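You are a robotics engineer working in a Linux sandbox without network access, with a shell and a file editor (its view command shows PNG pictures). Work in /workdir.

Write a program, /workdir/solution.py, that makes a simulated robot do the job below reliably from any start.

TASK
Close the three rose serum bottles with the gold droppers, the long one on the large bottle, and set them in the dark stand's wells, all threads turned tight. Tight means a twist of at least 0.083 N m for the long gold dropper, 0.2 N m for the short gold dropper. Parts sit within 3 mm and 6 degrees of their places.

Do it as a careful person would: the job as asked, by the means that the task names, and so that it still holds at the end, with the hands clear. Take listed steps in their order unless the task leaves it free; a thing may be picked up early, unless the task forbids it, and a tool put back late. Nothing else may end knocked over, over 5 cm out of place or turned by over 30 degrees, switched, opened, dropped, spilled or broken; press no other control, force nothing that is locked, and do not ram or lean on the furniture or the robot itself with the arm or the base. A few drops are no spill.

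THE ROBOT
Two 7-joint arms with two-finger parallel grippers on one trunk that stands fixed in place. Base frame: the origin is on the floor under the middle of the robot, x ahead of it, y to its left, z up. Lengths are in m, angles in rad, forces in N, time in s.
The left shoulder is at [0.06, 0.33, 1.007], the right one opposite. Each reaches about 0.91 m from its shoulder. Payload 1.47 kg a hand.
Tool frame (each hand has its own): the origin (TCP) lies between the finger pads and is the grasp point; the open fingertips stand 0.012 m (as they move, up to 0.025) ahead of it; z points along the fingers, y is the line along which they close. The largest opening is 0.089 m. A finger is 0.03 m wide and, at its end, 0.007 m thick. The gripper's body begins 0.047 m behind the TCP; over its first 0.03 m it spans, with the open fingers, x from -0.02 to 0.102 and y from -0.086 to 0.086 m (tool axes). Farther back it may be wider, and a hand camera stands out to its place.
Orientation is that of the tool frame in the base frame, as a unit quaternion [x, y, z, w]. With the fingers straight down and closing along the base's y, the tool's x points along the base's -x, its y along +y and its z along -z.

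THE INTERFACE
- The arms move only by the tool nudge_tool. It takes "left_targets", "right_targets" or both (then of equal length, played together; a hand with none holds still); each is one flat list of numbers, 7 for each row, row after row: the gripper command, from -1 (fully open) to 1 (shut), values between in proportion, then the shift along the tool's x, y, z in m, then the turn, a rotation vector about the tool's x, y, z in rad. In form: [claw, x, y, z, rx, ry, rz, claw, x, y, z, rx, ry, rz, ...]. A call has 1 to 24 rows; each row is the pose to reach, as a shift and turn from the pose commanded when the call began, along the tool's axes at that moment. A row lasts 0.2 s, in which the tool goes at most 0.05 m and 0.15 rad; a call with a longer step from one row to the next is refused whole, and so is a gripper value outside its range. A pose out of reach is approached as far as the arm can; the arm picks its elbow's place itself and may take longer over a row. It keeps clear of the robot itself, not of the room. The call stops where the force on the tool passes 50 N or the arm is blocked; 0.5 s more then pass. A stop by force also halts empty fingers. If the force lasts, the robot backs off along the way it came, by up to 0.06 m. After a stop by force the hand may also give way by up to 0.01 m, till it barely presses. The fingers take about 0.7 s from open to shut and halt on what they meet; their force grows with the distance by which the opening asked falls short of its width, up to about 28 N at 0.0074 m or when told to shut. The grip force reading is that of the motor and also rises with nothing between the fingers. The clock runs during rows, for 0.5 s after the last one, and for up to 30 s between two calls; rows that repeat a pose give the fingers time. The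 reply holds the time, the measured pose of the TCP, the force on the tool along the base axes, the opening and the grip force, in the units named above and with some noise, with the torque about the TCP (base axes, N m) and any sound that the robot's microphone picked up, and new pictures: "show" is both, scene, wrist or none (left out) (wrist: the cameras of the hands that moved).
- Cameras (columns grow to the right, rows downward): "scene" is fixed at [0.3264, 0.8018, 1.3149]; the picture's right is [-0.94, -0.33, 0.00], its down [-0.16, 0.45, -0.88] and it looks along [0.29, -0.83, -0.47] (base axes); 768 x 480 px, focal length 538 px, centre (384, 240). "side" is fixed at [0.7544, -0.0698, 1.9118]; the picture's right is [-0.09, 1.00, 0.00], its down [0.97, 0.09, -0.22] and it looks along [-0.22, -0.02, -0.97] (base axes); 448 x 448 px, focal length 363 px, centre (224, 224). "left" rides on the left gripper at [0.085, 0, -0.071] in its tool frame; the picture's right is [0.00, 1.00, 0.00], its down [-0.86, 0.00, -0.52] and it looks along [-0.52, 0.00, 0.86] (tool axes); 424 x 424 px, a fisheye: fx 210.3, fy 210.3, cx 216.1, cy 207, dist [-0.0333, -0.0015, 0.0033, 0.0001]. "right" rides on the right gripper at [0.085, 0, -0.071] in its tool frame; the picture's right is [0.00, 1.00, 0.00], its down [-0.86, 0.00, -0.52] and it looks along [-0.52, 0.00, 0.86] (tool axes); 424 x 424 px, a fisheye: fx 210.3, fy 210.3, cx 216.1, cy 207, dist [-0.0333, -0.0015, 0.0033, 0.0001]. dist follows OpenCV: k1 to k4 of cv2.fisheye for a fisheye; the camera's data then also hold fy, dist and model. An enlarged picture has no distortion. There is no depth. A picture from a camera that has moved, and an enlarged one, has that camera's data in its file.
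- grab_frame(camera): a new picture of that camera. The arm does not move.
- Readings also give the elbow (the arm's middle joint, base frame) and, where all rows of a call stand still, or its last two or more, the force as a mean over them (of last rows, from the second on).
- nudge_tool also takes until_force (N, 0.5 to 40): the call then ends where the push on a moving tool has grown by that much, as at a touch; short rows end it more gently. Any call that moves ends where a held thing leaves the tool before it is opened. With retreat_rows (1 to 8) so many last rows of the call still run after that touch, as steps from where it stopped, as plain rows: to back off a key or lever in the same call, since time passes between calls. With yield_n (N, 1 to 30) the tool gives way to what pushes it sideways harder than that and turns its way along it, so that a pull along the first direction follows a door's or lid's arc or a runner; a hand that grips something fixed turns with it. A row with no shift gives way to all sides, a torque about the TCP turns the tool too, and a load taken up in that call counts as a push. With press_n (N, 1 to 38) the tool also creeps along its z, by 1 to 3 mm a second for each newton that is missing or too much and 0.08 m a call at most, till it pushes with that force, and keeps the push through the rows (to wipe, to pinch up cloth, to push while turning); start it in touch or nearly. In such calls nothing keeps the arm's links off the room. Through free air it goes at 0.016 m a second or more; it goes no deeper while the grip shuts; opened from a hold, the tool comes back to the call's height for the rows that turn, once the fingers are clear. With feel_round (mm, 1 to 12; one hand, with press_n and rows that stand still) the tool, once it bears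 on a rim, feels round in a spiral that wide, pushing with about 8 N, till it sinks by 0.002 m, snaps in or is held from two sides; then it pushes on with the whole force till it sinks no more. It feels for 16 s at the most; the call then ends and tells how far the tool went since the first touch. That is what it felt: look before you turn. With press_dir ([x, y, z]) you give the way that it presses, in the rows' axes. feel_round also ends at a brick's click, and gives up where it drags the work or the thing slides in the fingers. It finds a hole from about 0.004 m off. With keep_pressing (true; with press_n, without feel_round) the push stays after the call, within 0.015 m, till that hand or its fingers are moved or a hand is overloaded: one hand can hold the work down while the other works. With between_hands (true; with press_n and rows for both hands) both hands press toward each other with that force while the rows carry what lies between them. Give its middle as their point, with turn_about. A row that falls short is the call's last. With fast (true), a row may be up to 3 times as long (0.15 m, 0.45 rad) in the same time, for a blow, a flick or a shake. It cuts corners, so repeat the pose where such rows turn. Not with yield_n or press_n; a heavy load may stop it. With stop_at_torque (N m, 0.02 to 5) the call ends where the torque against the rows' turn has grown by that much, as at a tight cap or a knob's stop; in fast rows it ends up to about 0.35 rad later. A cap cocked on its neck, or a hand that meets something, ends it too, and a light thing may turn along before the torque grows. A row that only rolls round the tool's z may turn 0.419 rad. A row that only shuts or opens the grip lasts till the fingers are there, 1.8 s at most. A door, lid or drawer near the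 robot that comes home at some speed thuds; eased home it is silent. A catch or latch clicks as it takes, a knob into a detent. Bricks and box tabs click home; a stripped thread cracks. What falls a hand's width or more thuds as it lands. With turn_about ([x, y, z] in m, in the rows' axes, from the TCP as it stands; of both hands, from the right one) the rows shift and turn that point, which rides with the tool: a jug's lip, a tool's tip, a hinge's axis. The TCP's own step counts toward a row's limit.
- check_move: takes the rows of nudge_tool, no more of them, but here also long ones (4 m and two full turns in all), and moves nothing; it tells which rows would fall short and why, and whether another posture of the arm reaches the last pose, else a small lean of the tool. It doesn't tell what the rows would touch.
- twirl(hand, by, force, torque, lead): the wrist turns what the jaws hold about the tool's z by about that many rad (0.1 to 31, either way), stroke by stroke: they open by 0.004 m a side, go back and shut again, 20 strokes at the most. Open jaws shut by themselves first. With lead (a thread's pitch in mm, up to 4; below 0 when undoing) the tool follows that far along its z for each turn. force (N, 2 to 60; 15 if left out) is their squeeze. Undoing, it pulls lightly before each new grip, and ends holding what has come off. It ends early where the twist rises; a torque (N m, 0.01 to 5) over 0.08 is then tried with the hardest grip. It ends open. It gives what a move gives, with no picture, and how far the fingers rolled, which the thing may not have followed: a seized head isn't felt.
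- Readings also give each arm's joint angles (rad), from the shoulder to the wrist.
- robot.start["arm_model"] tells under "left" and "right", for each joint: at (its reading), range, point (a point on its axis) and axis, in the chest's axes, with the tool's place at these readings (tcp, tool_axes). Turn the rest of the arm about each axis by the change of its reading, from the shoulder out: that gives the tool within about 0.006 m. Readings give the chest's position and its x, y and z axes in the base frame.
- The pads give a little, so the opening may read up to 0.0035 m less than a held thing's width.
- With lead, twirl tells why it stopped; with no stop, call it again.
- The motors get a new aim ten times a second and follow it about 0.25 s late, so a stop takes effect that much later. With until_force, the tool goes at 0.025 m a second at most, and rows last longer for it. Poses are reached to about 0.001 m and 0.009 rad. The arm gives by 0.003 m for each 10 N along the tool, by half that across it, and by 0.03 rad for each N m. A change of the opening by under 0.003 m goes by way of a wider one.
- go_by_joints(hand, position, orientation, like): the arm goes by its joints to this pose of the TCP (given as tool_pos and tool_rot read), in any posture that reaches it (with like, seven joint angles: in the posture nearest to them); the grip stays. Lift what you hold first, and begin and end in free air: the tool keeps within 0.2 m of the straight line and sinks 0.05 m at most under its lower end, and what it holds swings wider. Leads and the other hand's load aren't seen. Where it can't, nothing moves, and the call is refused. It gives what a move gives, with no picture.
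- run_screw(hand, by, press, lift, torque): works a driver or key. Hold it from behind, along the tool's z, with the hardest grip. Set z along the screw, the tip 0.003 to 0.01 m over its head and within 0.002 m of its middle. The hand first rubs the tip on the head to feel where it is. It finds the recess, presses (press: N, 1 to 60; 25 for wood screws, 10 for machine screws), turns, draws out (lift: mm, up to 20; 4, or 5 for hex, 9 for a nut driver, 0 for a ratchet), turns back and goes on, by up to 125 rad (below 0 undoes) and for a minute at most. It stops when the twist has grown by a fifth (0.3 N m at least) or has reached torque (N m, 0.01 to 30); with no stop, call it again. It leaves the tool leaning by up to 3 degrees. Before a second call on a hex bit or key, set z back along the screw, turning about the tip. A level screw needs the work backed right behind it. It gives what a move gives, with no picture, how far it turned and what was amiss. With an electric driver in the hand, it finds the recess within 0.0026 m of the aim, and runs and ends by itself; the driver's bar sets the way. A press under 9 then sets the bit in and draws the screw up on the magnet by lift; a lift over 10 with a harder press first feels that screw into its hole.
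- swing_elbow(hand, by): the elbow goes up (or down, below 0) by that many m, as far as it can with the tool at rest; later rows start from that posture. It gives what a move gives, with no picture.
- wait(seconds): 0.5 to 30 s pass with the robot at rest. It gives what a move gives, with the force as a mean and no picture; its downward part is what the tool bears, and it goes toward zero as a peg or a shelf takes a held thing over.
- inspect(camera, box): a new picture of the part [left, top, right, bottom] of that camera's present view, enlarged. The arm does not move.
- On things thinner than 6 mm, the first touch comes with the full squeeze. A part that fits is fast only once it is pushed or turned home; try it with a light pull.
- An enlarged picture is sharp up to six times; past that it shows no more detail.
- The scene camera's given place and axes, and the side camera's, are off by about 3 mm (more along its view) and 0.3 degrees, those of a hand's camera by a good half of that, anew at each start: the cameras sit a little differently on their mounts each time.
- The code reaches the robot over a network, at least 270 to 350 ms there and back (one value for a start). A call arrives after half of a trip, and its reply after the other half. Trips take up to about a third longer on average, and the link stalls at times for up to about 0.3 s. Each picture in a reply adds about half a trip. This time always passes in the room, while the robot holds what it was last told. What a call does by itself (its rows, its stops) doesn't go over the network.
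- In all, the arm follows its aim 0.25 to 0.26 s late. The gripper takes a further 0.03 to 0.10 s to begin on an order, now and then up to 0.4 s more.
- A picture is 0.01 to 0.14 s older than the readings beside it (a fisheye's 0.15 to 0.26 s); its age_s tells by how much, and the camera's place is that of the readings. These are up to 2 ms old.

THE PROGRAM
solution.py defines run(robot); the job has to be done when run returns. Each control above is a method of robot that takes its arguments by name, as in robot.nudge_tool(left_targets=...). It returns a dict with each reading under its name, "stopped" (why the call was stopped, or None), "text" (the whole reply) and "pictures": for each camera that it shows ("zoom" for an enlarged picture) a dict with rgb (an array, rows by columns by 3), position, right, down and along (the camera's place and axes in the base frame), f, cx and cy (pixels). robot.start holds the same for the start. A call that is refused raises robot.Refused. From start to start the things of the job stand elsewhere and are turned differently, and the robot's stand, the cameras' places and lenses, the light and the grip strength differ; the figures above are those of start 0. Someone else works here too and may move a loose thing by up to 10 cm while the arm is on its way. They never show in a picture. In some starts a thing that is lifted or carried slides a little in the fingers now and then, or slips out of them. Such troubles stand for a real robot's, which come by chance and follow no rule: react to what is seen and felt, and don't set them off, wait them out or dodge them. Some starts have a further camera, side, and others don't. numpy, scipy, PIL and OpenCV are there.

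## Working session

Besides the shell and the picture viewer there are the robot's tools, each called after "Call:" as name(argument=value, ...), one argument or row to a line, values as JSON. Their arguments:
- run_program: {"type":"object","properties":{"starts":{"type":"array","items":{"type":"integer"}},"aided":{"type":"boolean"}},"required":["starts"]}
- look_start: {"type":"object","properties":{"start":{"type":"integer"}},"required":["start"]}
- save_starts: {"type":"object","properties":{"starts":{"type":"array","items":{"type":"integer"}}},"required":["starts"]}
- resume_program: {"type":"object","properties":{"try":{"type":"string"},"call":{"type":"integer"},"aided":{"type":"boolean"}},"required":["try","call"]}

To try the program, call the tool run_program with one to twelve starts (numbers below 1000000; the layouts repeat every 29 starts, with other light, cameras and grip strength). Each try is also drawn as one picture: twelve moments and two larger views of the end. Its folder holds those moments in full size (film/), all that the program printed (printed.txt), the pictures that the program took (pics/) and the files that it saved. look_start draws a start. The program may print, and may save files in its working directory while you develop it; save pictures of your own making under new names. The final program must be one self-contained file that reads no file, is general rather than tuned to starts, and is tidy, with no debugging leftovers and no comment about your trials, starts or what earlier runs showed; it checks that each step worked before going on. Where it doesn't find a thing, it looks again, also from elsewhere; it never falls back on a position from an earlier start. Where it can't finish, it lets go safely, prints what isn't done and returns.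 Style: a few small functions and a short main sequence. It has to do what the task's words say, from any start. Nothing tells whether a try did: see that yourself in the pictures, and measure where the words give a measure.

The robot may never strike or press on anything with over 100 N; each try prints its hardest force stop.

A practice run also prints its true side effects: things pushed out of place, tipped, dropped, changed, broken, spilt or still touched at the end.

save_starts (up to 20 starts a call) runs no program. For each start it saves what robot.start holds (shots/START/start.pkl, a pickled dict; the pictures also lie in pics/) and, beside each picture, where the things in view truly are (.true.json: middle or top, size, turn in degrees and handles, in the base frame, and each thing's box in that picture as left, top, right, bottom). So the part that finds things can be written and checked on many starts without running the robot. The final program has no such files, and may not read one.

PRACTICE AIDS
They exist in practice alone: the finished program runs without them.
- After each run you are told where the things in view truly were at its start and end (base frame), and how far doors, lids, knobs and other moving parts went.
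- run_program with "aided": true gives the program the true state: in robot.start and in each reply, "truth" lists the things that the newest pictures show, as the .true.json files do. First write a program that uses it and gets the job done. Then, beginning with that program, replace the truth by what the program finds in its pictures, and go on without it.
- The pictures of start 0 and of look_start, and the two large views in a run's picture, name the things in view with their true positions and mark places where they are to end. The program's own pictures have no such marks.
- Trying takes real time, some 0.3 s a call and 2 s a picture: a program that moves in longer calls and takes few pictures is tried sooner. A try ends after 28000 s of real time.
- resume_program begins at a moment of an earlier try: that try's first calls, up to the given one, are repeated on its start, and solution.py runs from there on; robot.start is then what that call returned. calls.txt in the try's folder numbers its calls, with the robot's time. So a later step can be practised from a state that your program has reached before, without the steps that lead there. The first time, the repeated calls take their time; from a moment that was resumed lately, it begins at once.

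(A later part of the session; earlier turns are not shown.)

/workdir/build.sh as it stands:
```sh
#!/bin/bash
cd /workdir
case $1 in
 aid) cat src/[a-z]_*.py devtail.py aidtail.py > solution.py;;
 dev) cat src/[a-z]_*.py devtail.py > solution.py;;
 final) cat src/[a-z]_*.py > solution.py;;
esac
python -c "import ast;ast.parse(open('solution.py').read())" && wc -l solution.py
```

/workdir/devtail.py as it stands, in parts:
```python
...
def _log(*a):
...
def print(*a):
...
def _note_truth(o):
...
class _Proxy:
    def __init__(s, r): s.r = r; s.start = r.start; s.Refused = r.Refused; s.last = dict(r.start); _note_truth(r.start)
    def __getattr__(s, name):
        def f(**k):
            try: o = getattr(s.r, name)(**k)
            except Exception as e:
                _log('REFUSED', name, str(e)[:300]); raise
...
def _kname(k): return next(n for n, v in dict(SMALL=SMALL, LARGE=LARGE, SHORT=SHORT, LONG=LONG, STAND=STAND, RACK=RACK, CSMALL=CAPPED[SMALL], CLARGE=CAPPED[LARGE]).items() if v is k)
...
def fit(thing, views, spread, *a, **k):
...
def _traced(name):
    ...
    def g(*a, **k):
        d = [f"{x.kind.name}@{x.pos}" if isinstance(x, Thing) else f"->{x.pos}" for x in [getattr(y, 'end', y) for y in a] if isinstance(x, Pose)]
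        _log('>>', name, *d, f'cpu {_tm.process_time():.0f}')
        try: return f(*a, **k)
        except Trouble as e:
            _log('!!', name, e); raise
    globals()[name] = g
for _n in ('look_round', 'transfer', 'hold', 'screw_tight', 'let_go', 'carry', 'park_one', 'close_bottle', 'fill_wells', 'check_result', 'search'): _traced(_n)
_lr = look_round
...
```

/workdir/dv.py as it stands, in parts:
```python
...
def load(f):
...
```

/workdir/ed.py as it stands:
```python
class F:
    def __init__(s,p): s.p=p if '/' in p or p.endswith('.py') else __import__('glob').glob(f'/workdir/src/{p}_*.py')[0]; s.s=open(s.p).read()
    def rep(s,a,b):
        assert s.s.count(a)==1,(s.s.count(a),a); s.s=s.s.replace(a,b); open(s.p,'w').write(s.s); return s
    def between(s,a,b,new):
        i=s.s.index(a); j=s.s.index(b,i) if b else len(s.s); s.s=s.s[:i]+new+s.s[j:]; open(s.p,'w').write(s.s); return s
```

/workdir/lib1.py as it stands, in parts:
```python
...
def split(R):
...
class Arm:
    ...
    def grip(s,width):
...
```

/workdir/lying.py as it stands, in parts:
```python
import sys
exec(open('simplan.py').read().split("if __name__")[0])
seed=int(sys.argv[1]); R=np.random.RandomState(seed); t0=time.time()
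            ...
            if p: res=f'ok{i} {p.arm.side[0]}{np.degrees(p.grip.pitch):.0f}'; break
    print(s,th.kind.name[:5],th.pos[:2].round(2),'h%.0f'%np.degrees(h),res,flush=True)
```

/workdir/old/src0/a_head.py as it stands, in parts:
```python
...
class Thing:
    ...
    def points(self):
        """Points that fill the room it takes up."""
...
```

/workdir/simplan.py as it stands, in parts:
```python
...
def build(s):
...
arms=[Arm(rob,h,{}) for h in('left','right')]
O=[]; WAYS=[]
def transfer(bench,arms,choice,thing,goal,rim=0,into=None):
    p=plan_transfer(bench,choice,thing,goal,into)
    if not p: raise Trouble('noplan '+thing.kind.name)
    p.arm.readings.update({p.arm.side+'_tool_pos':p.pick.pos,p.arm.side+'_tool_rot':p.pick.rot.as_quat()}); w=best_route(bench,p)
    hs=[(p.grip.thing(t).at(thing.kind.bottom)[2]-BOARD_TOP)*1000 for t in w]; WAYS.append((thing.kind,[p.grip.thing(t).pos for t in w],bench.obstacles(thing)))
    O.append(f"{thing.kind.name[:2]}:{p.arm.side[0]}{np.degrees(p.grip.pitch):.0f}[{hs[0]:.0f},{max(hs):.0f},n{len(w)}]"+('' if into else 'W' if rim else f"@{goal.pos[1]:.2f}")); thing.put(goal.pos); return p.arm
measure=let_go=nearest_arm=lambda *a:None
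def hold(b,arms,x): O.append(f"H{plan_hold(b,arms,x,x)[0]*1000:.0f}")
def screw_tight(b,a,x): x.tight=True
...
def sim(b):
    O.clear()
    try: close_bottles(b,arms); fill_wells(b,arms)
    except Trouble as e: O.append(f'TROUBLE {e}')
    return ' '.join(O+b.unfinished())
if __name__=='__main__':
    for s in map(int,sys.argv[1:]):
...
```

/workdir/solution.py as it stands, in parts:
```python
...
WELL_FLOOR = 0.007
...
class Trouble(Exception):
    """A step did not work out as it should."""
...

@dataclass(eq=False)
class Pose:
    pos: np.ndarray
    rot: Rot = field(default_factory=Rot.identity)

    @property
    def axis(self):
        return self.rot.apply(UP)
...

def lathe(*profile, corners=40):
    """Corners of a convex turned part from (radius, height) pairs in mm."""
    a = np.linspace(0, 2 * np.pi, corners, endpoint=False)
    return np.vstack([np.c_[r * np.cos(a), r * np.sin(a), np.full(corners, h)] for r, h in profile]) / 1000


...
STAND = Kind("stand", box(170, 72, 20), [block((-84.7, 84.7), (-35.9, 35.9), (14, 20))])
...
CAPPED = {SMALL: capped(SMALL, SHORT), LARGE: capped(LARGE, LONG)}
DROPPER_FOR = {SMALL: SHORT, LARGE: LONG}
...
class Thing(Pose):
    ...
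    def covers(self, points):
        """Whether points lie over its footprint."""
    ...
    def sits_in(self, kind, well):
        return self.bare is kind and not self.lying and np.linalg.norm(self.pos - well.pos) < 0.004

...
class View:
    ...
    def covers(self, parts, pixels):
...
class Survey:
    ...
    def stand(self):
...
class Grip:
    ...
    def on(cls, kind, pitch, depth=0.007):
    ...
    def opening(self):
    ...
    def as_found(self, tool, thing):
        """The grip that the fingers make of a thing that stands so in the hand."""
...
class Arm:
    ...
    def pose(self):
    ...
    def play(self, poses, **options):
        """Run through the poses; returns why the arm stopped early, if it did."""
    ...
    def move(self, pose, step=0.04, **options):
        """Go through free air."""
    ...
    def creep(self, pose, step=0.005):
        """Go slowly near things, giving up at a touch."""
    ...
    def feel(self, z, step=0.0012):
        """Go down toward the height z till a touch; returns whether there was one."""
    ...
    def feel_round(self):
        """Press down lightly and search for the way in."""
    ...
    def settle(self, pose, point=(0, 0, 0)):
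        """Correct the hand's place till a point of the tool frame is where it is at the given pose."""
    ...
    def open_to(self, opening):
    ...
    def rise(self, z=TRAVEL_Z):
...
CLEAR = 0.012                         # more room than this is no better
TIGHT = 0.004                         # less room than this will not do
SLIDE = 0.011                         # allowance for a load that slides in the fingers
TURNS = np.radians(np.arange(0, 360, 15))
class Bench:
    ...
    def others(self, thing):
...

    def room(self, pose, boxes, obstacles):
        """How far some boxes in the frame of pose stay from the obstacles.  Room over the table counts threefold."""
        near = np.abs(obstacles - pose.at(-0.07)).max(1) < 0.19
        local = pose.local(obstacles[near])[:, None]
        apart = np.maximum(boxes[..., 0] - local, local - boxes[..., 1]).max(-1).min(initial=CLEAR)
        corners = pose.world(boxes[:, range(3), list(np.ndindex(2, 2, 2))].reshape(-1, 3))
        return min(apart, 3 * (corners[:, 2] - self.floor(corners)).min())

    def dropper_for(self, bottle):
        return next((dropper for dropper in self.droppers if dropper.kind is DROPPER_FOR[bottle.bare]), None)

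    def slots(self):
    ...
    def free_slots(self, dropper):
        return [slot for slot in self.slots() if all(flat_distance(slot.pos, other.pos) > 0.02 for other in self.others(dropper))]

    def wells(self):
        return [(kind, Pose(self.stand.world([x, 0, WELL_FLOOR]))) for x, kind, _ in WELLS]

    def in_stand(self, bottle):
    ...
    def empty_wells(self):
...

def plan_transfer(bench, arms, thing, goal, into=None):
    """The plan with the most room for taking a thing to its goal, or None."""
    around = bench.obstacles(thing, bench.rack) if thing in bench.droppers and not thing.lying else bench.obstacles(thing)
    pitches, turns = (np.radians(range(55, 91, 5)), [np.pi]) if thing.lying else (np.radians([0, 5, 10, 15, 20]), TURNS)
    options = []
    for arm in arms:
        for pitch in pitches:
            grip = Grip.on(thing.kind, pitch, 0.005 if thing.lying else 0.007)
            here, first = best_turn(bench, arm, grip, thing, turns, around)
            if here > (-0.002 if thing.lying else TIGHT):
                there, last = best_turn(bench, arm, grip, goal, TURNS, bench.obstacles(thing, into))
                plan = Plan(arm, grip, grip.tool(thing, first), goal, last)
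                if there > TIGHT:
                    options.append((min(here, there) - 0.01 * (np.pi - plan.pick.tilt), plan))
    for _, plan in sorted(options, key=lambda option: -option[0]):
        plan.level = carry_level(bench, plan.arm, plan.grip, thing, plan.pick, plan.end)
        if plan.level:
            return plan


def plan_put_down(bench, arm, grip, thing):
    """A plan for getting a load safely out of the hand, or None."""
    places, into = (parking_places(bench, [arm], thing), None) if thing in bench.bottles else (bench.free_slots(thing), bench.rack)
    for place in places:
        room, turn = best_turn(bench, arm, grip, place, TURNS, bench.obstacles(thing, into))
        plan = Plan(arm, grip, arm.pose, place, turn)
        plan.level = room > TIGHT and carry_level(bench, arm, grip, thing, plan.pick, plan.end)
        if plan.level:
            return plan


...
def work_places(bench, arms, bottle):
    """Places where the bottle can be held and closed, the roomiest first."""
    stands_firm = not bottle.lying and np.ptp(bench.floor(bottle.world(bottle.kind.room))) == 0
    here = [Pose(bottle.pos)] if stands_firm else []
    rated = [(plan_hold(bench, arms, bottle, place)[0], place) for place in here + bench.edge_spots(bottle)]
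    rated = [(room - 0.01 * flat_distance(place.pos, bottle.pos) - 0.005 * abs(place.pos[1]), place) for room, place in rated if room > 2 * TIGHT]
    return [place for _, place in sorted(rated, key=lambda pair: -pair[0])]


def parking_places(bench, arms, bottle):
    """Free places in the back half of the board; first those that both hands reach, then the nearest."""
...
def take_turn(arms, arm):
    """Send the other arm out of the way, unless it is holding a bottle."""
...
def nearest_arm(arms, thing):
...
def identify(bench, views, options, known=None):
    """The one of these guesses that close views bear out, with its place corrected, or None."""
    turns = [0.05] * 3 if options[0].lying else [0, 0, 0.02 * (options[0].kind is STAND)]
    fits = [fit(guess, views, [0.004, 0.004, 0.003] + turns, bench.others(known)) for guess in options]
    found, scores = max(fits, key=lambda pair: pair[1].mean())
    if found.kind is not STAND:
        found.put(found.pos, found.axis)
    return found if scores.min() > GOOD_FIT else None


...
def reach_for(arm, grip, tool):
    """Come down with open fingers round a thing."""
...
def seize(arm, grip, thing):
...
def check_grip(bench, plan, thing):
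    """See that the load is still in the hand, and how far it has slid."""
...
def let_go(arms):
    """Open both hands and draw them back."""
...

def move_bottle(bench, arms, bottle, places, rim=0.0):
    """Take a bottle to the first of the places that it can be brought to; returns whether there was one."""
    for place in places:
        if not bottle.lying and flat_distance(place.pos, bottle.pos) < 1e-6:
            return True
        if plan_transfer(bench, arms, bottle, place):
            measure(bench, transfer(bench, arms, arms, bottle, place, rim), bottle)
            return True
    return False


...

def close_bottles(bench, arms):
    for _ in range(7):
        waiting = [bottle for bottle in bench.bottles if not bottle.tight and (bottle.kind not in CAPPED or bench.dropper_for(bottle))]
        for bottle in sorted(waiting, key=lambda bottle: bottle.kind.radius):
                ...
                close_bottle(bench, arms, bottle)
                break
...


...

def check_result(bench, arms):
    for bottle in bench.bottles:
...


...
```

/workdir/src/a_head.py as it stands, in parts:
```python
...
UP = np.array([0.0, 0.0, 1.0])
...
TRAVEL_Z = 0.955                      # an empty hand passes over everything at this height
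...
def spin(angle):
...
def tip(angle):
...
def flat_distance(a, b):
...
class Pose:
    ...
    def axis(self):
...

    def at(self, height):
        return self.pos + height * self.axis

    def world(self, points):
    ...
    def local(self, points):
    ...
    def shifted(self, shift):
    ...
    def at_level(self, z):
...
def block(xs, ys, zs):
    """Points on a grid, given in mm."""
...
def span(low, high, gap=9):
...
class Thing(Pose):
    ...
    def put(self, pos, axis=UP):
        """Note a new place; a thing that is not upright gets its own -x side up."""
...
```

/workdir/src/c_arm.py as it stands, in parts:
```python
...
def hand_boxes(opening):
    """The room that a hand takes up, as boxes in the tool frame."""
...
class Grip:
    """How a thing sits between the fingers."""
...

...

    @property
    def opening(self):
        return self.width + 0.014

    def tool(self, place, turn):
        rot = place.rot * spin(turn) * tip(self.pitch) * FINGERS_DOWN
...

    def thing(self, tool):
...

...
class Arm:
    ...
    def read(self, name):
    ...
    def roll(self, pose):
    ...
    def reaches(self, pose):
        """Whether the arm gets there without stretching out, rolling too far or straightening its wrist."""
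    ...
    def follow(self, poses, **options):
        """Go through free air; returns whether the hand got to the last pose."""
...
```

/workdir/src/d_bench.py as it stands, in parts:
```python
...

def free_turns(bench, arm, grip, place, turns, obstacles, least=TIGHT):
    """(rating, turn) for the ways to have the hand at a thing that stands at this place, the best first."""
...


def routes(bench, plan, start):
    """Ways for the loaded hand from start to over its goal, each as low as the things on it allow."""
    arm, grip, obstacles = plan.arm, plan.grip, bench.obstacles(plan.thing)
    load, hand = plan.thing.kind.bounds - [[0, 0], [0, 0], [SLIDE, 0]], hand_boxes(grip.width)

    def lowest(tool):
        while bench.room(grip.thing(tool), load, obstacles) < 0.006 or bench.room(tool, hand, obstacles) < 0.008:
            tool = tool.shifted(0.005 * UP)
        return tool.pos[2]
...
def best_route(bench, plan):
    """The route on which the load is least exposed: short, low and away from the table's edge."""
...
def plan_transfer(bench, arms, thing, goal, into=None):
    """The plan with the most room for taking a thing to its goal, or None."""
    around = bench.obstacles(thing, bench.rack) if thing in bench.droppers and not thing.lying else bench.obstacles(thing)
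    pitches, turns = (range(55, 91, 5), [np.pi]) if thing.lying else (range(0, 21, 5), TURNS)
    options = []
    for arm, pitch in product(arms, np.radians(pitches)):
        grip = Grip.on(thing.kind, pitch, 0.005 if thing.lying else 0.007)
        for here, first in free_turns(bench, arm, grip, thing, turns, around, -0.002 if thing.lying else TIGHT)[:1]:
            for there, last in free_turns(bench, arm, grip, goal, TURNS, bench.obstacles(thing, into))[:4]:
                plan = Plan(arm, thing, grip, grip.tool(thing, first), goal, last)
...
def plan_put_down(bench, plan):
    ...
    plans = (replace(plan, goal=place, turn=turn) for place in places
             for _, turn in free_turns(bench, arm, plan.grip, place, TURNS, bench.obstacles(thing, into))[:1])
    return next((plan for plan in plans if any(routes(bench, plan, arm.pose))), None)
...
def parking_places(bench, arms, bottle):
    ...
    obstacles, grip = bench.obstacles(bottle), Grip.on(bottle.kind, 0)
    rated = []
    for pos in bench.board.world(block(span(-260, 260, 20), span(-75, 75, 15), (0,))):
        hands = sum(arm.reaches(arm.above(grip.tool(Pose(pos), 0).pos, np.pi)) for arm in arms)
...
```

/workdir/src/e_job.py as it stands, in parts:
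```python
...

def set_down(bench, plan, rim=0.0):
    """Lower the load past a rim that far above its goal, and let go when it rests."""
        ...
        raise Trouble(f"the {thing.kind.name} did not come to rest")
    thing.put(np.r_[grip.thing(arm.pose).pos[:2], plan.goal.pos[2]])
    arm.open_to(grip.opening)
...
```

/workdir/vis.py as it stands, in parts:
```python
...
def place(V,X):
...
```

```bash
cd /workdir && cat > t.py <<'E'
from ed import F
d=F('d')
d.between("def free_turns(","def routes(",'''def free_turns(bench, arm, grip, place, obstacles):
    """(rating, turn) for the ways to have the hand at a thing in this place, the best first."""
    options = []
    for turn in TURNS:
        tool = grip.tool(place, turn)
        if tool.axis[2] < 0.01 and arm.reaches(tool) and arm.reaches(tool.at_level(max(TRAVEL_Z, tool.pos[2]))):
            room = bench.room(tool, hand_boxes(grip.opening), obstacles)
            if room > (-0.002 if place.lying else TIGHT):
                options.append((room - 0.001 * abs(arm.roll(tool) - np.pi), turn))
    return sorted(options, reverse=True)


''')
d.rep("""    load, hand = plan.thing.kind.bounds - [[0, 0], [0, 0], [SLIDE, 0]], hand_boxes(grip.width)
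""","""    load, hand = plan.thing.kind.bounds, hand_boxes(grip.width)
""")
d.rep("""        while bench.room(grip.thing(tool), load, obstacles) < 0.006 or bench.room(tool, hand, obstacles) < 0.008:
""","""        while min(bench.room(grip.thing(tool).shifted(-SLIDE * UP), load, obstacles), bench.room(tool, hand, obstacles)) < 0.006:
""")
d.rep("""    pitches, turns = (range(55, 91, 5), [np.pi]) if thing.lying else (range(0, 21, 5), TURNS)
""","""    pitches = range(0, 21, 5) if not thing.lying else (70, 90, 110, -70, -90, -110) if goal.lying else range(55, 91, 5)
""")
d.rep("free_turns(bench, arm, grip, thing, turns, around, -0.002 if thing.lying else TIGHT)","free_turns(bench, arm, grip, thing, around)")
d.rep("free_turns(bench, arm, grip, goal, TURNS, bench","free_turns(bench, arm, grip, goal, bench")
d.rep("plan.grip, place, TURNS, bench","plan.grip, place, bench")
d.rep("""    rated = []
    for pos in bench.board.world""","""    rated = []
    for pos in bench.board.world""")
d.s+='''

def roomy_places(bench, bottle):
    """Places in the open for a bottle that lies on its side: first upright, then lying another way round."""
    spots, obstacles = bench.board.world(block(span(-240, 240, 40), span(-60, 60, 40), (0,))), bench.obstacles(bottle)
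    spots = sorted(spots, key=lambda pos: -flat_distance(obstacles, pos).min())[:8]
    turned = [spin(heading) * tip(np.pi / 2) for heading in (0, 1, -1)]
    return [Pose(pos) for pos in spots] + [Pose(pos + rot.apply([-bottle.kind.radius, 0, -bottle.kind.top / 2]), rot)
                                           for pos in spots for rot in turned]
'''
open(d.p,'w').write(d.s)
a=F('a')
a.rep("""    @property
    def lying(self):
        return self.tilt > 0.5

""","")
a.rep("""    def at(self, height):""","""    @property
    def lying(self):
        return self.tilt > 0.5

    def at(self, height):""")
F('e').rep("thing.put(np.r_[grip.thing(arm.pose).pos[:2], plan.goal.pos[2]])","thing.put(np.r_[grip.thing(arm.pose).pos[:2], plan.goal.pos[2]], plan.goal.axis)")
l=F('lying.py')
l.between("    picks=[","    print(s,",'''    res=[]
    for step in range(2):
        for i,pl in enumerate(roomy_places(b,th)):
            p=plan_transfer(b,arms,th,pl)
            if p: res.append(f"{'L' if pl.lying else 'U'}{i}:{p.arm.side[0]}{np.degrees(p.grip.pitch):.0f}"); break
        if not p: res.append('NONE'); break
        if not pl.lying: break
        p0=th.pos; th.put(pl.pos,pl.axis)
    res=' '.join(res)
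''')
E
python t.py; (python lying.py 1 400 > v/l1.txt & python lying.py 2 400 > v/l2.txt; wait); cat v/l1.txt v/l2.txt | sed -E 's/.* h[0-9]+ //; s/[0-9]+:[lr][-0-9]+//g' | sort | uniq -c; cat v/l1.txt v/l2.txt | grep -E 'NONE|L[0-9]' | head -70
```

```text
     29 L L
     61 L U
     15 NONE
    162 U
17 small [0.55 0.05] h282 NONE
18 small [0.66 0.32] h269 L8:l90 U6:l80
1 small [ 0.61 -0.05] h224 NONE
14 small [ 0.65 -0.03] h251 L8:l90 L8:r90
9 small [0.63 0.27] h5 L8:l90 L8:l90
20 small [0.59 0.1 ] h140 L8:r90 L8:l110
7 large [0.57 0.26] h208 L8:l90 U0:l75
4 small [0.49 0.18] h309 L8:l90 U0:l70
11 small [ 0.56 -0.01] h29 L8:r90 U1:r75
2 small [0.64 0.18] h172 L9:l-90 U0:l70
27 small [0.52 0.12] h271 L8:l90 U0:l70
24 small [ 0.64 -0.14] h73 NONE
12 small [0.59 0.29] h305 L8:l110 U0:l70
22 large [0.62 0.23] h163 L9:l-90 U0:l80
7 large [0.59 0.21] h194 L9:l-90 U0:l75
6 small [0.51 0.37] h326 L8:l110 U0:l70
0 small [0.52 0.24] h112 NONE
8 small [0.65 0.34] h231 L8:l90 U7:l80
2 small [0.63 0.09] h2 L8:l90 L8:l90
14 small [ 0.65 -0.03] h247 L8:l90 L8:r90
27 small [0.52 0.12] h301 L8:r-90 U0:l70
7 small [0.55 0.22] h354 L8:l90 U0:l65
23 small [ 0.48 -0.01] h225 L8:l110 U0:l75
28 small [0.49 0.43] h266 L8:l110 U0:l70
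1 large [0.59 0.25] h190 L9:l-90 U0:l80
13 small [0.62 0.2 ] h178 L9:l-90 U1:l70
19 small [0.6  0.16] h342 L8:l110 L8:l90
22 small [0.58 0.28] h305 L8:l110 U0:l70
27 small [0.52 0.12] h283 L8:l110 U0:l70
1 large [0.59 0.25] h184 L9:l-90 U0:l80
19 small [0.6  0.16] h270 L8:l90 L8:l90
6 small [0.51 0.37] h349 L8:l110 U0:l70
14 small [ 0.65 -0.03] h281 L8:l90 L8:r90
10 small [0.68 0.3 ] h296 L8:l90 L8:l90
4 small [0.51 0.2 ] h166 L9:l-90 U0:l70
13 small [0.58 0.32] h154 L9:l-90 U0:l70
7 small [0.61 0.15] h194 L9:l-90 U0:l70
4 small [0.49 0.18] h198 L8:l90 U0:l70
17 small [0.6  0.05] h308 L8:l90 U7:l80
11 small [ 0.56 -0.01] h234 L8:l90 U1:r75
4 small [0.49 0.18] h302 L8:l90 U0:l70
17 small [0.6  0.01] h234 L8:l90 L8:l90
24 small [ 0.62 -0.14] h59 NONE
14 small [ 0.65 -0.03] h306 L8:l110 L8:r90
4 small [0.5  0.16] h189 L9:l-90 U0:l70
19 large [0.6  0.24] h163 L9:l-90 U0:l80
26 small [0.56 0.18] h321 L8:l110 U0:l70
17 small [0.55 0.07] h154 NONE
7 small [0.59 0.18] h296 L8:l90 U0:l70
22 small [0.58 0.28] h338 L8:l110 U0:l70
16 small [0.66 0.14] h141 L9:l-90 U1:l65
12 small [0.59 0.29] h314 L8:l110 U0:l70
12 small [0.67 0.32] h285 L8:l90 L8:l90
6 small [0.56 0.34] h211 L9:l-90 U0:l70
10 small [0.68 0.3 ] h127 L9:l-90 L8:l90
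17 small [0.6  0.05] h233 L8:r-90 U7:l80
3 small [0.58 0.04] h312 L8:r-90 L8:r-90
12 small [0.59 0.29] h59 L8:l90 U0:l70
6 small [0.51 0.37] h309 L8:l110 U0:l70
12 small [0.67 0.32] h333 L8:l90 L8:l90
17 large [0.57 0.01] h50 L8:r90 U5:l85
12 small [0.59 0.29] h49 L8:l110 U0:l70
10 small [0.68 0.3 ] h103 L8:l90 L8:l90
22 small [0.58 0.28] h92 L8:l90 U0:l70
17 small [0.6  0.05] h53 L8:r90 U7:l80
17 small [0.54 0.04] h200 NONE
7 large [0.59 0.21] h195 L9:l-90 U0:l75
2 small [0.69 0.17] h72 NONE
9 small [0.77 0.25] h178 NONE
22 small [0.58 0.28] h257 L8:l90 U0:l70
```

```bash
cd /workdir && cat > t.py <<'E'
exec(open('simplan.py').read().split("if __name__")[0])
np.set_printoptions(precision=2,suppress=True)
for s,near in ((14,(.65,-.03)),(19,(.6,.16)),(10,(.68,.3)),(12,(.67,.32))):
    b=build(s); th=min(b.bottles,key=lambda t:flat_distance(t.pos,np.r_[near,0])); ob=b.obstacles(th)
    print(s,'board',b.board.pos,'roomy',[p.pos[:2] for p in roomy_places(b,th)[:8]])
    g=Grip.on(th.kind,np.radians(60),.005)
    P=b.board.world(block(span(-280,280,20),span(-80,80,40),(0,))).reshape(-1,5,3)
    for j in range(5):
        print('%.2f'%P[0,j,0],''.join('#' if flat_distance(ob,p).min()<.02 else ' lrB'[sum((i+1)*bool(free_turns(b,a,g,Pose(p),ob)) for i,a in enumerate(arms))] for p in P[:,j]),'y %.2f..%.2f'%(P[0,j,1],P[-1,j,1]))
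E
python t.py
```

```text
14 board [ 0.66 -0.03  0.76] roomy [array([ 0.68, -0.03]), array([ 0.72, -0.04]), array([ 0.64, -0.03]), array([0.72, 0.  ]), array([0.68, 0.01]), array([ 0.64, -0.07]), array([ 0.68, -0.07]), array([ 0.72, -0.08])]
0.74 ######### r rrr  lll  l   lll y -0.32..0.24
0.70 ######### rrrrrllllll ###     y -0.32..0.24
0.66 #########BrBrrllllll r### ### y -0.31..0.25
0.62 rrr  rrrBBBBBBBlll########### y -0.31..0.25
0.58 rrrrrrrBBBBBBBBBBll########## y -0.31..0.25
19 board [0.61 0.04 0.76] roomy [array([0.63, 0.16]), array([0.63, 0.12]), array([0.59, 0.12]), array([0.59, 0.16]), array([0.63, 0.2 ]), array([0.59, 0.2 ]), array([0.63, 0.08]), array([0.67, 0.04])]
0.70 #########   rB      lllllllll y -0.24..0.32
0.66 #########llBBBBBBBBlllllllll  y -0.24..0.32
0.62 #########  #lBBBBBBBBllllll## y -0.24..0.32
0.58 rrrllBllll###BBBBBBBBBllllll# y -0.24..0.32
0.54 BrBBBBBBBBBBBBBBBBBBBBBBBBlll y -0.24..0.32
10 board [0.66 0.05 0.76] roomy [array([0.67, 0.29]), array([0.63, 0.29]), array([0.63, 0.25]), array([0.67, 0.25]), array([0.71, 0.3 ]), array([0.71, 0.26]), array([ 0.6 , -0.03]), array([0.59, 0.25])]
0.75 ######### ########### lllllll y -0.22..0.34
0.71 #########  ##########llllllll y -0.22..0.33
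0.67 #########B  #r###l###llllllll y -0.23..0.33
0.63 r   llBBBBlBll###l##lllllllll y -0.23..0.33
0.59 rrrBBBBBBBBBBBBBBBBBBllllllll y -0.23..0.33
12 board [0.67 0.09 0.76] roomy [array([0.7 , 0.32]), array([0.66, 0.33]), array([0.62, 0.33]), array([0.62, 0.29]), array([0.74, 0.32]), array([0.74, 0.28]), array([0.7 , 0.28]), array([0.66, 0.29])]
0.74 #########             lllllll y -0.20..0.36
0.70 #########   ##########lllllll y -0.20..0.36
0.66 #########   ##########lllllll y -0.19..0.36
0.62 rrBl    rr  ###  ##  llllllll y -0.19..0.37
0.58 rBBBr###rrr llll####lllllllll y -0.19..0.37
```

```bash
cd /workdir && cat > t.py <<'E'
from ed import F
d=F('d')
d.between("def roomy_places(",None,'''def roomy_places(bench, bottle):
    """Places in the open for a bottle that lies on its side: first upright, then lying along the board."""
    spots, obstacles = bench.board.world(block(span(-240, 240, 40), span(-60, 60, 40), (0,))), bench.obstacles(bottle)
    spots = sorted(spots, key=lambda pos: 0.4 * pos[0] - min(flat_distance(obstacles, pos).min(), 0.09))[:8]
    turned = [spin(heading) * tip(np.pi / 2) for heading in (1.3, -1.3)]
    middle = [bottle.kind.radius, 0, bottle.kind.top / 2]
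    return [Pose(pos) for pos in spots] + [Pose(pos - rot.apply(middle), rot) for pos in spots for rot in turned]
''')
E
python t.py; (python lying.py 1 280 > v/l1.txt & python lying.py 2 280 > v/l2.txt; wait); cat v/l1.txt v/l2.txt | sed -E 's/.* h[0-9]+ //; s/[0-9]+:[lr][-0-9]+//g' | sort | uniq -c; cat v/l1.txt v/l2.txt | grep -E 'NONE|L[0-9].*L' | head -70
```

```text
      4 L L
     57 L U
     10 NONE
    126 U
17 small [0.55 0.05] h282 NONE
1 small [ 0.61 -0.05] h224 NONE
24 small [ 0.64 -0.14] h73 NONE
0 small [0.52 0.24] h112 NONE
17 small [ 0.49 -0.26] h308 L8:l90 L8:l-90
17 small [ 0.49 -0.26] h233 L8:r-90 L8:l-90
17 small [ 0.49 -0.26] h53 L8:r90 L8:l-90
17 small [0.54 0.04] h200 NONE
2 small [0.69 0.17] h72 NONE
9 small [0.77 0.25] h178 NONE
18 small [0.74 0.24] h279 NONE
9 small [0.77 0.24] h203 NONE
8 small [ 0.61 -0.1 ] h295 NONE
24 small [0.59 0.07] h313 L8:l110 L8:l-90
```

```bash
cd /workdir && cat > t.py <<'E'
exec(open('dv.py').read().split("if __name__")[0])
part=int(sys.argv[1]); t0=time.time()
fs=sorted(glob.glob('runs/011_start39/*fit.pkl'))+[f for r in ('35','41','43','9','8') for f in sorted(glob.glob(f'runs/011_start{r}/*fit.pkl'))]
for f in fs[part::2]:
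    d=pickle.load(open(f,'rb'))
    if len(d['views'])!=2 or d['kind'] not in('SMALL','LARGE','CSMALL','CLARGE') or d['scores'].min()<.25: continue
    d=load(f); th=d['res']
    if th.lying: continue
    key='small rose' if 'SMALL' in d['kind'] else 'large rose'; mid=.029 if 'SMALL' in d['kind'] else .056
    t=min([t for t in d['truth'] if t['name'].startswith(key)],key=lambda t:np.linalg.norm(th.at(mid)-t['centre']))
    r,sc=fit(th,d['views'],[.003,.003,.001,.08,.08,0])
    print(f[9:21],f.split('/')[-1][:4],d['kind'],'true tilt',t['tilt'],'fit %.1f'%np.degrees(r.tilt),'gain %.3f'%(sc.mean()-d['scores'].mean()),'err',((r.at(mid)-t['centre'])*1000).round(1),flush=True)
    if time.time()-t0>400: break
E
(python t.py 0 > v/l1.txt & python t.py 1 > v/l2.txt; wait); cat v/l1.txt v/l2.txt | wc -l;  cat v/l1.txt v/l2.txt | sort -k8 -n -r | head -16; echo; cat v/l1.txt v/l2.txt | sort -k10 -n -r | head -12
```

```text
153
start39/d496 d496 CSMALL true tilt 12 fit 11.4 gain 0.213 err [-0.7 -0.4 -0.3]
start39/d451 d451 CSMALL true tilt 11 fit 10.6 gain 0.213 err [-0.3  0.5 -0.3]
start39/d504 d504 CSMALL true tilt 11 fit 7.1 gain 0.108 err [1.1 0.3 0.5]
start39/d470 d470 CSMALL true tilt 11 fit 4.8 gain 0.073 err [ 2.3  1.8 -0.9]
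start41/d187 d187 SMALL true tilt 0 fit 2.9 gain 0.007 err [-1.6 -1.6  1.1]
start39/d192 d192 SMALL true tilt 0 fit 2.0 gain 0.032 err [-0.3  1.2  1.4]
start9/d060_ d060 CSMALL true tilt 0 fit 1.9 gain 0.013 err [ -0.7   1.5 -10. ]
start43/d431 d431 CLARGE true tilt 0 fit 1.8 gain 0.038 err [-1.7  0.8 -1.7]
start35/d186 d186 SMALL true tilt 0 fit 1.8 gain 0.031 err [ 0.6 -0.5  1.7]
start41/d166 d166 SMALL true tilt 0 fit 1.7 gain 0.017 err [ 0.3 -0.8  0.6]
start35/d103 d103 SMALL true tilt 0 fit 1.7 gain 0.021 err [ 0.6 -1.   1.2]
start8/d111_ d111 SMALL true tilt 0 fit 1.6 gain 0.013 err [-0.6  0.7  1.7]
start35/d423 d423 CSMALL true tilt 0 fit 1.6 gain 0.020 err [-1.   0.6 -0.1]
start9/d180_ d180 SMALL true tilt 0 fit 1.5 gain 0.023 err [ 0.9 -0.2  1.7]
start39/d185 d185 SMALL true tilt 0 fit 1.5 gain 0.020 err [-0.5  1.  -0. ]
start35/d354 d354 CSMALL true tilt 0 fit 1.5 gain 0.019 err [-0.1  1.2 -0.8]

start39/d496 d496 CSMALL true tilt 12 fit 11.4 gain 0.213 err [-0.7 -0.4 -0.3]
start39/d451 d451 CSMALL true tilt 11 fit 10.6 gain 0.213 err [-0.3  0.5 -0.3]
start39/d504 d504 CSMALL true tilt 11 fit 7.1 gain 0.108 err [1.1 0.3 0.5]
start39/d470 d470 CSMALL true tilt 11 fit 4.8 gain 0.073 err [ 2.3  1.8 -0.9]
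start43/d431 d431 CLARGE true tilt 0 fit 1.8 gain 0.038 err [-1.7  0.8 -1.7]
start39/d192 d192 SMALL true tilt 0 fit 2.0 gain 0.032 err [-0.3  1.2  1.4]
start35/d186 d186 SMALL true tilt 0 fit 1.8 gain 0.031 err [ 0.6 -0.5  1.7]
start9/d180_ d180 SMALL true tilt 0 fit 1.5 gain 0.023 err [ 0.9 -0.2  1.7]
start39/d101 d101 SMALL true tilt 0 fit 1.4 gain 0.021 err [-0.3  0.6  1.6]
start35/d103 d103 SMALL true tilt 0 fit 1.7 gain 0.021 err [ 0.6 -1.   1.2]
start39/d185 d185 SMALL true tilt 0 fit 1.5 gain 0.020 err [-0.5  1.  -0. ]
start35/d423 d423 CSMALL true tilt 0 fit 1.6 gain 0.020 err [-1.   0.6 -0.1]
```

```bash
cd /workdir && cat > t.py <<'E'
from ed import F
a=F('a')
a.rep('''def lathe(''','''@dataclass(eq=False)
class Hole(Pose):
    """A place down in an opening."""
    rim: float = 0.0                  # height of the opening's rim over the place


def lathe(''')
a.rep("return self.bare is kind and not self.lying and","return self.bare is kind and self.tilt < 0.07 and")
d=F('d')
d.rep('''    def room(self, pose''','''    def around(self, thing, place):
        """What the hand must miss with a thing in this place; that which a dropper hangs in does not count."""
        hangs = thing in self.droppers and not place.lying
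        return self.obstacles(thing, *[other for other in [self.rack, *self.bottles] if hangs and other.covers(place.pos)])

    def room(self, pose''')
d.rep("""        return [slot for slot in self.slots() if all(flat_distance(slot.pos, other.pos) > 0.02 for other in self.others(dropper))]
""","""        return [Hole(slot.at(0.004), rim=-0.004) for slot in self.slots()
                if all(flat_distance(slot.pos, other.pos) > 0.02 for other in self.others(dropper))]
""")
d.rep("[(kind, Pose(self.stand.world([x, 0, WELL_FLOOR]))) for","[(kind, Hole(self.stand.world([x, 0, WELL_FLOOR]), rim=STAND.top - WELL_FLOOR)) for")
d.rep("""        return next((dropper for dropper in self.droppers if dropper.kind is DROPPER_FOR[bottle.bare]), None)
""","""        wanted = DROPPER_FOR[bottle.bare]
        return next((dropper for dropper in self.droppers if dropper.kind is wanted and not dropper.lying), None)
""")
d.rep("def free_turns(bench, arm, grip, place, obstacles):","def free_turns(bench, arm, grip, thing, place):")
d.rep("""    options = []
    for turn in TURNS:""","""    options, obstacles = [], bench.around(thing, place)
    for turn in TURNS:""")
d.rep("def plan_transfer(bench, arms, thing, goal, into=None):","def plan_transfer(bench, arms, thing, goal):")
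d.rep("""    around = bench.obstacles(thing, bench.rack) if thing in bench.droppers and not thing.lying else bench.obstacles(thing)
""","")
d.rep("grip, thing, around)","grip, thing, thing)")
d.rep("grip, goal, bench.obstacles(thing, into))","grip, thing, goal)")
d.rep("""    places, into = (parking_places(bench, [arm], thing), None) if thing in bench.bottles else (bench.free_slots(thing), bench.rack)
""","""    places = parking_places(bench, [arm], thing) if thing in bench.bottles else bench.free_slots(thing)
""")
d.rep("plan.grip, place, bench.obstacles(thing, into))","plan.grip, thing, place)")
d.rep("""    stands_firm = not bottle.lying and np.ptp""","""    stands_firm = bottle.tilt < 0.07 and np.ptp""")
d.between("def roomy_places(",None,'''def rescue_places(bench, thing):
    """Places for a thing that lies on its side: first upright ones, then ones where it lies along the board."""
    spots, obstacles = bench.board.world(block(span(-240, 240, 40), span(-60, 60, 40), (0,))), bench.obstacles(thing)
    spots = sorted(spots, key=lambda pos: 0.4 * pos[0] + 0.1 * abs(pos[1]) - min(flat_distance(obstacles, pos).min(), 0.09))[:8]
    upright = [Pose(pos) for pos in spots] if thing in bench.bottles else bench.free_slots(thing)
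    turned = [spin(heading) * tip(np.pi / 2) for heading in (1.3, -1.3)]
    middle = [thing.kind.radius, 0, (thing.kind.bottom + thing.kind.top) / 2]
    return upright + [Pose(pos - rot.apply(middle), rot) for pos in spots for rot in turned]
''')
e=F('e')
e.rep("""    if found.kind is not STAND:
        found.put""","""    if found.bare in CAPPED and not found.lying:
        askew, better = fit(found, views, [0.005, 0.005, 0.001, 0.12, 0.12, 0], bench.others(known))
        if better.mean() > scores.mean() + 0.06 and askew.tilt > 0.07:
            found, scores = askew, better
    if found.kind is not STAND:
        found.put""")
e.between("def set_down(","def hold(",'''def set_down(bench, plan):
    """Lower the load, centring each end of it over the rim of a hole, and let go when it rests."""
    arm, grip, thing, in_hole = plan.arm, plan.grip, plan.thing, isinstance(plan.goal, Hole)
    for end, gap in product(sorted({thing.kind.bottom * in_hole, 0.0}), (SLIDE + 0.002, 0.004)):
        check_grip(bench, plan)
        over = plan.end.shifted((gap - end + (in_hole and plan.goal.rim)) * UP)
        touched = arm.feel(over.pos[2], 0.004)
        arm.settle(over, grip.origin + over.rot.inv().apply(end * UP))
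    touched = touched or arm.feel(plan.end.pos[2] - SLIDE)
    for may_search in (in_hole, False):
        if arm.pose.pos[2] > plan.end.pos[2] + 0.003:
            check_grip(bench, plan)
        if arm.pose.pos[2] > plan.end.pos[2] + (0.004 if in_hole else SLIDE):
            if not may_search:
                raise Trouble(f"the {thing.kind.name} did not go home")
            arm.feel_round()
    if not touched or not arm.loaded:
        raise Trouble(f"the {thing.kind.name} did not come to rest")
    thing.put(np.r_[grip.thing(arm.pose).pos[:2], plan.goal.pos[2]], plan.goal.axis)
    arm.open_to(grip.opening)
    arm.rise()


def transfer(bench, arms, choice, thing, goal):
    """Take a thing to its goal with one of the arms of the choice; if that fails, put it down safely."""
    plan = plan_transfer(bench, choice, thing, goal)
    if plan:
        arm = take_turn(arms, plan.arm)
        measure(bench, arm, thing, arm.roll(plan.pick))
        plan = plan_transfer(bench, [arm], thing, goal)
    if not plan:
        raise Trouble(f"there is no room to move the {thing.kind.name}")
    reach_for(arm, plan.grip, plan.pick)
    seize(arm, plan.grip, thing)
    plan.grip = plan.grip.as_found(arm.pose, thing)
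    try:
        carry(bench, plan)
        set_down(bench, plan)
    except Trouble:
        plan = arm.loaded and plan_put_down(bench, plan)
        if plan:
            carry(bench, plan)
            set_down(bench, plan)
        raise
    return arm


''')
e.between("def move_bottle(","def check_result(",'''def move_to_one_of(bench, arms, thing, places):
    """Take a thing to the first of the places that it can be brought to; returns whether there was one."""
    for place in places:
        if flat_distance(place.pos, thing.pos) < 1e-6:
            return True
        if plan_transfer(bench, arms, thing, place):
            measure(bench, transfer(bench, arms, arms, thing, place), thing)
            return True
    return False


def stand_up(bench, arms):
    """Set upright what lies on its side; some things have to be turned round first."""
    for thing in 2 * (bench.bottles + bench.droppers):
        if thing.lying:
            move_to_one_of(bench, arms, thing, rescue_places(bench, thing))


def park_one(bench, arms, bottles):
    """Make way by taking one of the bottles to the back half of the board."""
    if not any(move_to_one_of(bench, arms, bottle, parking_places(bench, arms, bottle)[:12]) for bottle in bottles):
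        raise Trouble("there is no room to go on")


def close_bottle(bench, arms, bottle):
    right = arms[1]
    hold(bench, arms, bottle)
    measure(bench, right, bottle)
    if bottle.kind in CAPPED:
        dropper = bench.dropper_for(bottle)
        transfer(bench, arms, [right], dropper, Hole(bottle.at(bottle.kind.top - 0.008), rim=0.008))
        bench.droppers.remove(dropper)
        bottle.kind = CAPPED[bottle.kind]
    screw_tight(bench, right, bottle)
    let_go(arms)


def close_bottles(bench, arms):
    """Close the bottles that can be closed, the small ones first."""
    for _ in range(7):
        standing = sorted((bottle for bottle in bench.bottles if not bottle.lying), key=lambda bottle: bottle.kind.radius)
        waiting = [bottle for bottle in standing if not bottle.tight and (bottle.kind not in CAPPED or bench.dropper_for(bottle))]
        if not waiting:
            return
        for bottle in waiting:
            if move_to_one_of(bench, arms, bottle, work_places(bench, arms, bottle)[:6]):
                close_bottle(bench, arms, bottle)
                break
        else:
            in_front = [bottle for bottle in standing if bottle.pos[0] < bench.board.pos[0] - 0.02]
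            park_one(bench, arms, sorted(in_front, key=lambda bottle: abs(bottle.pos[1] - 0.05)))


def fill_wells(bench, arms):
    for _ in range(6):
        measure(bench, nearest_arm(arms, bench.stand), bench.stand)
        loose = [bottle for bottle in bench.bottles if bottle.tight and not bottle.lying and not bench.in_stand(bottle)]
        if not loose:
            return
        pairs = [(bottle, well) for kind, well in bench.empty_wells() for bottle in loose if bottle.bare is kind]
        if not any(move_to_one_of(bench, arms, bottle, [well]) for bottle, well in pairs):
            park_one(bench, arms, loose)


''')
e.rep("""            close_bottles(bench, arms)
""","""            stand_up(bench, arms)
            close_bottles(bench, arms)
""")
s=F('simplan.py')
s.rep("def transfer(bench,arms,choice,thing,goal,rim=0,into=None):\n    p=plan_transfer(bench,choice,thing,goal,into)","def transfer(bench,arms,choice,thing,goal):\n    p=plan_transfer(bench,choice,thing,goal); into=thing in bench.droppers; rim=isinstance(goal,Hole)")
s.rep("thing.put(goal.pos);","thing.put(goal.pos,goal.axis);")
s.rep("try: close_bottles","try: stand_up(b,arms); close_bottles")
F('lying.py').rep("roomy_places","rescue_places")
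t=F('devtail.py')
t.rep("'carry', 'park_one'","'carry', 'set_down', 'stand_up', 'park_one'")
t.rep("d = [f\"{x.kind.name}@{x.pos}\" if isinstance(x, Thing) else f\"->{x.pos}\" for x in [getattr(y, 'end', y) for y in a] if isinstance(x, Pose)]",
 "d = [f\"{x.kind.name}@{x.pos}\" if isinstance(x, Thing) else f\"->{x.pos}\" for x in [getattr(y, 'end', y) for y in a] if isinstance(x, Pose)] + [f'pitch {np.degrees(y.grip.pitch):.0f}' for y in a if isinstance(y, Plan)]")
t.rep("    def __init__(s, r): s.r = r; s.start = r.start; s.Refused = r.Refused; s.last = dict(r.start); _note_truth(r.start)",
"""    def __init__(s, r):
        s.r = r; s.start = dict(r.start); s.Refused = r.Refused
        if not {'left', 'right'} <= set(s.start.get('pictures') or ()):
            s.start.update(r.wait(seconds=0.5)); s.start['pictures'] = {h: r.grab_frame(camera=h)['pictures'][h] for h in ('left', 'right')}
        s.last = dict(s.start); _note_truth(r.start)""")
E
python t.py; cat > sabotage.py <<'E'

# ---- practice only: let things fall on purpose
_carry0 = carry
_SAB = dict(n=0)
def carry(bench, plan):
    key = _kname(plan.thing.kind)
    todo = [s for s in SABOTAGE if s[0] == key]
    if todo and not plan.thing.lying:
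        s = todo[0]; SABOTAGE.remove(s); arm = plan.arm
        way = best_route(bench, plan); arm.creep(way[0])
        part = [t.shifted(s[2] * UP) for t in way[:1 + int(s[1] * (len(way) - 1))]]
        arm.move(part[0]); arm.follow(part)
        if s[3]: arm.move(Pose(arm.pose.pos, Rot.from_rotvec(s[3] * np.array([np.cos(s[4]), np.sin(s[4]), 0])) * arm.pose.rot))
        _log('SABOTAGE', s); arm.open_to(0.06); arm.play([arm.pose] * 4); arm.open_to(0)
        raise Trouble('dropped on purpose')
    return _carry0(bench, plan)
E
sed -i 's# final) # sab) (cat src/[a-z]_*.py devtail.py; echo "SABOTAGE = $2"; cat sabotage.py) > solution.py;;\n final) #' build.sh; echo 8 23 2 7 11 21 | xargs -P 2 -n 3 python simplan.py
```

```text
7 sm:l0[15,15,n11]@0.06 H12 sh:r0[122,125,n19] sm:l0[15,15,n13]@0.15 H12 sh:r0[121,121,n14] PARK sm:l0[15,15,n6]@0.06 la:l0[15,15,n19]@0.08 H12 lo:r0[122,132,n12] sm:l0[16,42,n14]W sm:l0[16,104,n17]W la:l0[67,111,n13]W 107s
8 sm:l80[67,83,n32]@-0.14 sm:r15[15,15,n6]@0.01 H12 sh:r0[121,141,n14] sm:r0[15,15,n3]@-0.16 H11 sh:r5[125,125,n12] la:l0[15,40,n35]@-0.07 H12 lo:r5[122,132,n8] sm:l0[16,41,n12]W sm:l10[96,157,n25]W la:l0[16,42,n14]W 150s
11 sm:r0[15,15,n8]@0.12 H12 sh:r0[144,166,n37] la:r0[15,15,n3]@0.02 H12 lo:r0[142,162,n19] PARK sm:r0[15,15,n4]@0.11 PARK la:l0[15,15,n6]@0.03 PARK sm:l0[15,15,n7]@0.17 sm:r0[15,15,n6]@0.13 H10 sh:r0[123,125,n23] sm:l0[15,42,n33]W sm:l0[16,42,n13]W la:l0[15,61,n19]W 98s
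23 sm:l60[61,61,n25]@-0.01 sm:r0[15,15,n6]@0.00 H12 sh:r0[122,125,n19] sm:l0[15,40,n20]@0.07 H12 sh:r0[126,126,n13] la:l0[15,40,n36]@-0.08 H12 lo:r0[122,132,n8] sm:l0[16,41,n10]W sm:l0[18,41,n7]W la:l0[16,42,n14]W 99s
21 sm:l0[15,15,n7]@0.11 H12 sh:r5[144,164,n28] sm:r0[15,15,n3]@-0.01 H12 sh:r0[122,123,n16] PARK sm:r5[15,15,n10]@-0.00 PARK sm:r0[15,15,n7]@-0.06 la:l10[15,15,n15]@0.01 H12 lo:r0[122,132,n19] sm:r5[16,42,n21]W sm:r0[16,111,n15]W la:r0[16,42,n13]W 82s
2 H11 sh:r0[124,144,n29] la:l15[15,40,n24]@-0.17 H12 lo:r0[122,132,n11] PARK sm:l5[15,15,n7]@0.01 sm:l0[15,15,n9]@0.11 H12 sh:r5[123,125,n21] sm:r5[16,42,n13]W sm:r5[17,60,n8]W la:r5[21,111,n15]W 82s
```

```bash
cd /workdir && python -m cProfile -s cumtime simplan.py 5 | head -45 | cut -c1-150
```

```text
5 sm:r0[15,15,n3]@-0.07 H12 sh:r0[123,125,n24] sm:l0[17,18,n24]@0.08 H12 sh:r0[123,125,n22] la:l0[15,40,n16]@-0.00 H11 lo:r0[122,132,n19] sm:r0[16,41,
         4736448 function calls (4655240 primitive calls) in 82.834 seconds

   Ordered by: cumulative time

   ncalls  tottime  percall  cumtime  percall filename:lineno(function)
    401/1    0.062    0.000   82.873   82.873 {built-in method builtins.exec}
        1    0.000    0.000   82.873   82.873 simplan.py:1(<module>)
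        1    0.000    0.000   81.917   81.917 simplan.py:36(sim)
    30776   23.311    0.001   69.650    0.002 <string>:737(room)
        9    0.002    0.000   62.486    6.943 simplan.py:25(transfer)
      100    0.017    0.000   53.320    0.533 <string>:804(routes)
        1    0.000    0.000   52.655   52.655 <string>:1224(close_bottles)
     1516    0.335    0.000   52.434    0.035 <string>:809(lowest)
60968/25415    0.088    0.000   52.056    0.002 {built-in method builtins.min}
        6    0.001    0.000   51.087    8.515 <string>:1187(move_to_one_of)
        9    0.000    0.000   45.866    5.096 <string>:823(best_route)
    96/90    0.000    0.000   34.371    0.382 {built-in method builtins.any}
   219141   33.071    0.000   33.071    0.000 {method 'reduce' of 'numpy.ufunc' objects}
    61807    0.248    0.000   31.989    0.001 {method 'max' of 'numpy.ndarray' objects}
    61807    0.107    0.000   31.741    0.001 _methods.py:41(_amax)
        1    0.000    0.000   29.261   29.261 <string>:1240(fill_wells)
        6    0.000    0.000   29.257    4.876 <string>:1247(<genexpr>)
       15    0.009    0.001   29.161    1.944 <string>:835(plan_transfer)
        3    0.000    0.000   24.194    8.065 <string>:1211(close_bottle)
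      256    0.172    0.001   21.487    0.084 <string>:792(free_turns)
277348/246892    0.170    0.000    7.743    0.000 {built-in method builtins.next}
       30    0.001    0.000    7.590    0.253 <string>:845(<genexpr>)
      171    0.040    0.000    6.846    0.040 <string>:857(plan_hold)
        3    0.003    0.001    6.631    2.210 <string>:878(work_places)
    12177    0.568    0.000    5.534    0.000 <string>:581(reaches)
    30776    0.937    0.000    4.068    0.000 _index_tricks_impl.py:688(__init__)
    30840    0.876    0.000    3.968    0.000 <string>:721(floor)
     1131    0.017    0.000    3.316    0.003 <string>:866(<genexpr>)
    30960    0.981    0.000    3.082    0.000 <string>:184(covers)
    15282    0.042    0.000    3.041    0.000 <string>:574(roll)
    15438    1.636    0.000    3.026    0.000 <string>:568(attitude)
     1384    0.011    0.000    2.841    0.002 <string>:873(<genexpr>)
    61736    2.834    0.000    2.834    0.000 <string>:67(local)
       57    0.006    0.000    2.399    0.042 __init__.py:1(<module>)
    30776    1.779    0.000    2.168    0.000 _stride_tricks_impl.py:37(as_strided)
    47181    1.971    0.000    1.990    0.000 <string>:64(world)
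    13709    1.066    0.000    1.761    0.000 <string>:518(thing)
    12177    0.589    0.000    1.743    0.000 numeric.py:1556(cross)
    92051    1.274    0.000    1.274    0.000 <string>:49(axis)
```

```bash
cd /workdir && cat > t.py <<'E'
from ed import F
d=F('d')
d.between("        near = np.abs(obstacles - pose.at(-0.07))","        return min(apart",'''        points, low, high = np.ascontiguousarray(pose.local(obstacles).T), boxes[..., :1], boxes[..., 1:]
        near = points[:, np.maximum(low.min(0) - points, points - high.max(0)).max(0) < CLEAR]
        apart = np.maximum(low - near, near - high).max(1).min(initial=CLEAR)
        corners = pose.world(boxes[:, (0, 1, 2), list(product((0, 1), repeat=3))].reshape(-1, 3))
''')
E
python t.py; echo 5 8 | xargs -P 2 -n 1 python simplan.py; ./build.sh sab "[('SMALL',0.3,0.03,0.5,1.0)]"
```

```text
5 sm:r0[15,15,n3]@-0.07 H12 sh:r0[123,125,n24] sm:l0[17,18,n24]@0.08 H12 sh:r0[123,125,n22] la:l0[15,40,n16]@-0.00 H11 lo:r0[122,132,n19] sm:r0[16,41,n8]W sm:l0[16,41,n10]W la:r0[16,42,n16]W 31s
8 sm:l80[67,83,n32]@-0.14 sm:r15[15,15,n6]@0.01 H12 sh:r0[121,141,n14] sm:r0[15,15,n3]@-0.16 H11 sh:r5[125,125,n12] la:l0[15,40,n35]@-0.07 H12 lo:r5[122,132,n8] sm:l0[16,41,n12]W sm:l10[96,157,n25]W la:l0[16,42,n14]W 40s
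1389 solution.py
```

```bash
cd /workdir && ./build.sh dev
```

```text
1372 solution.py
```

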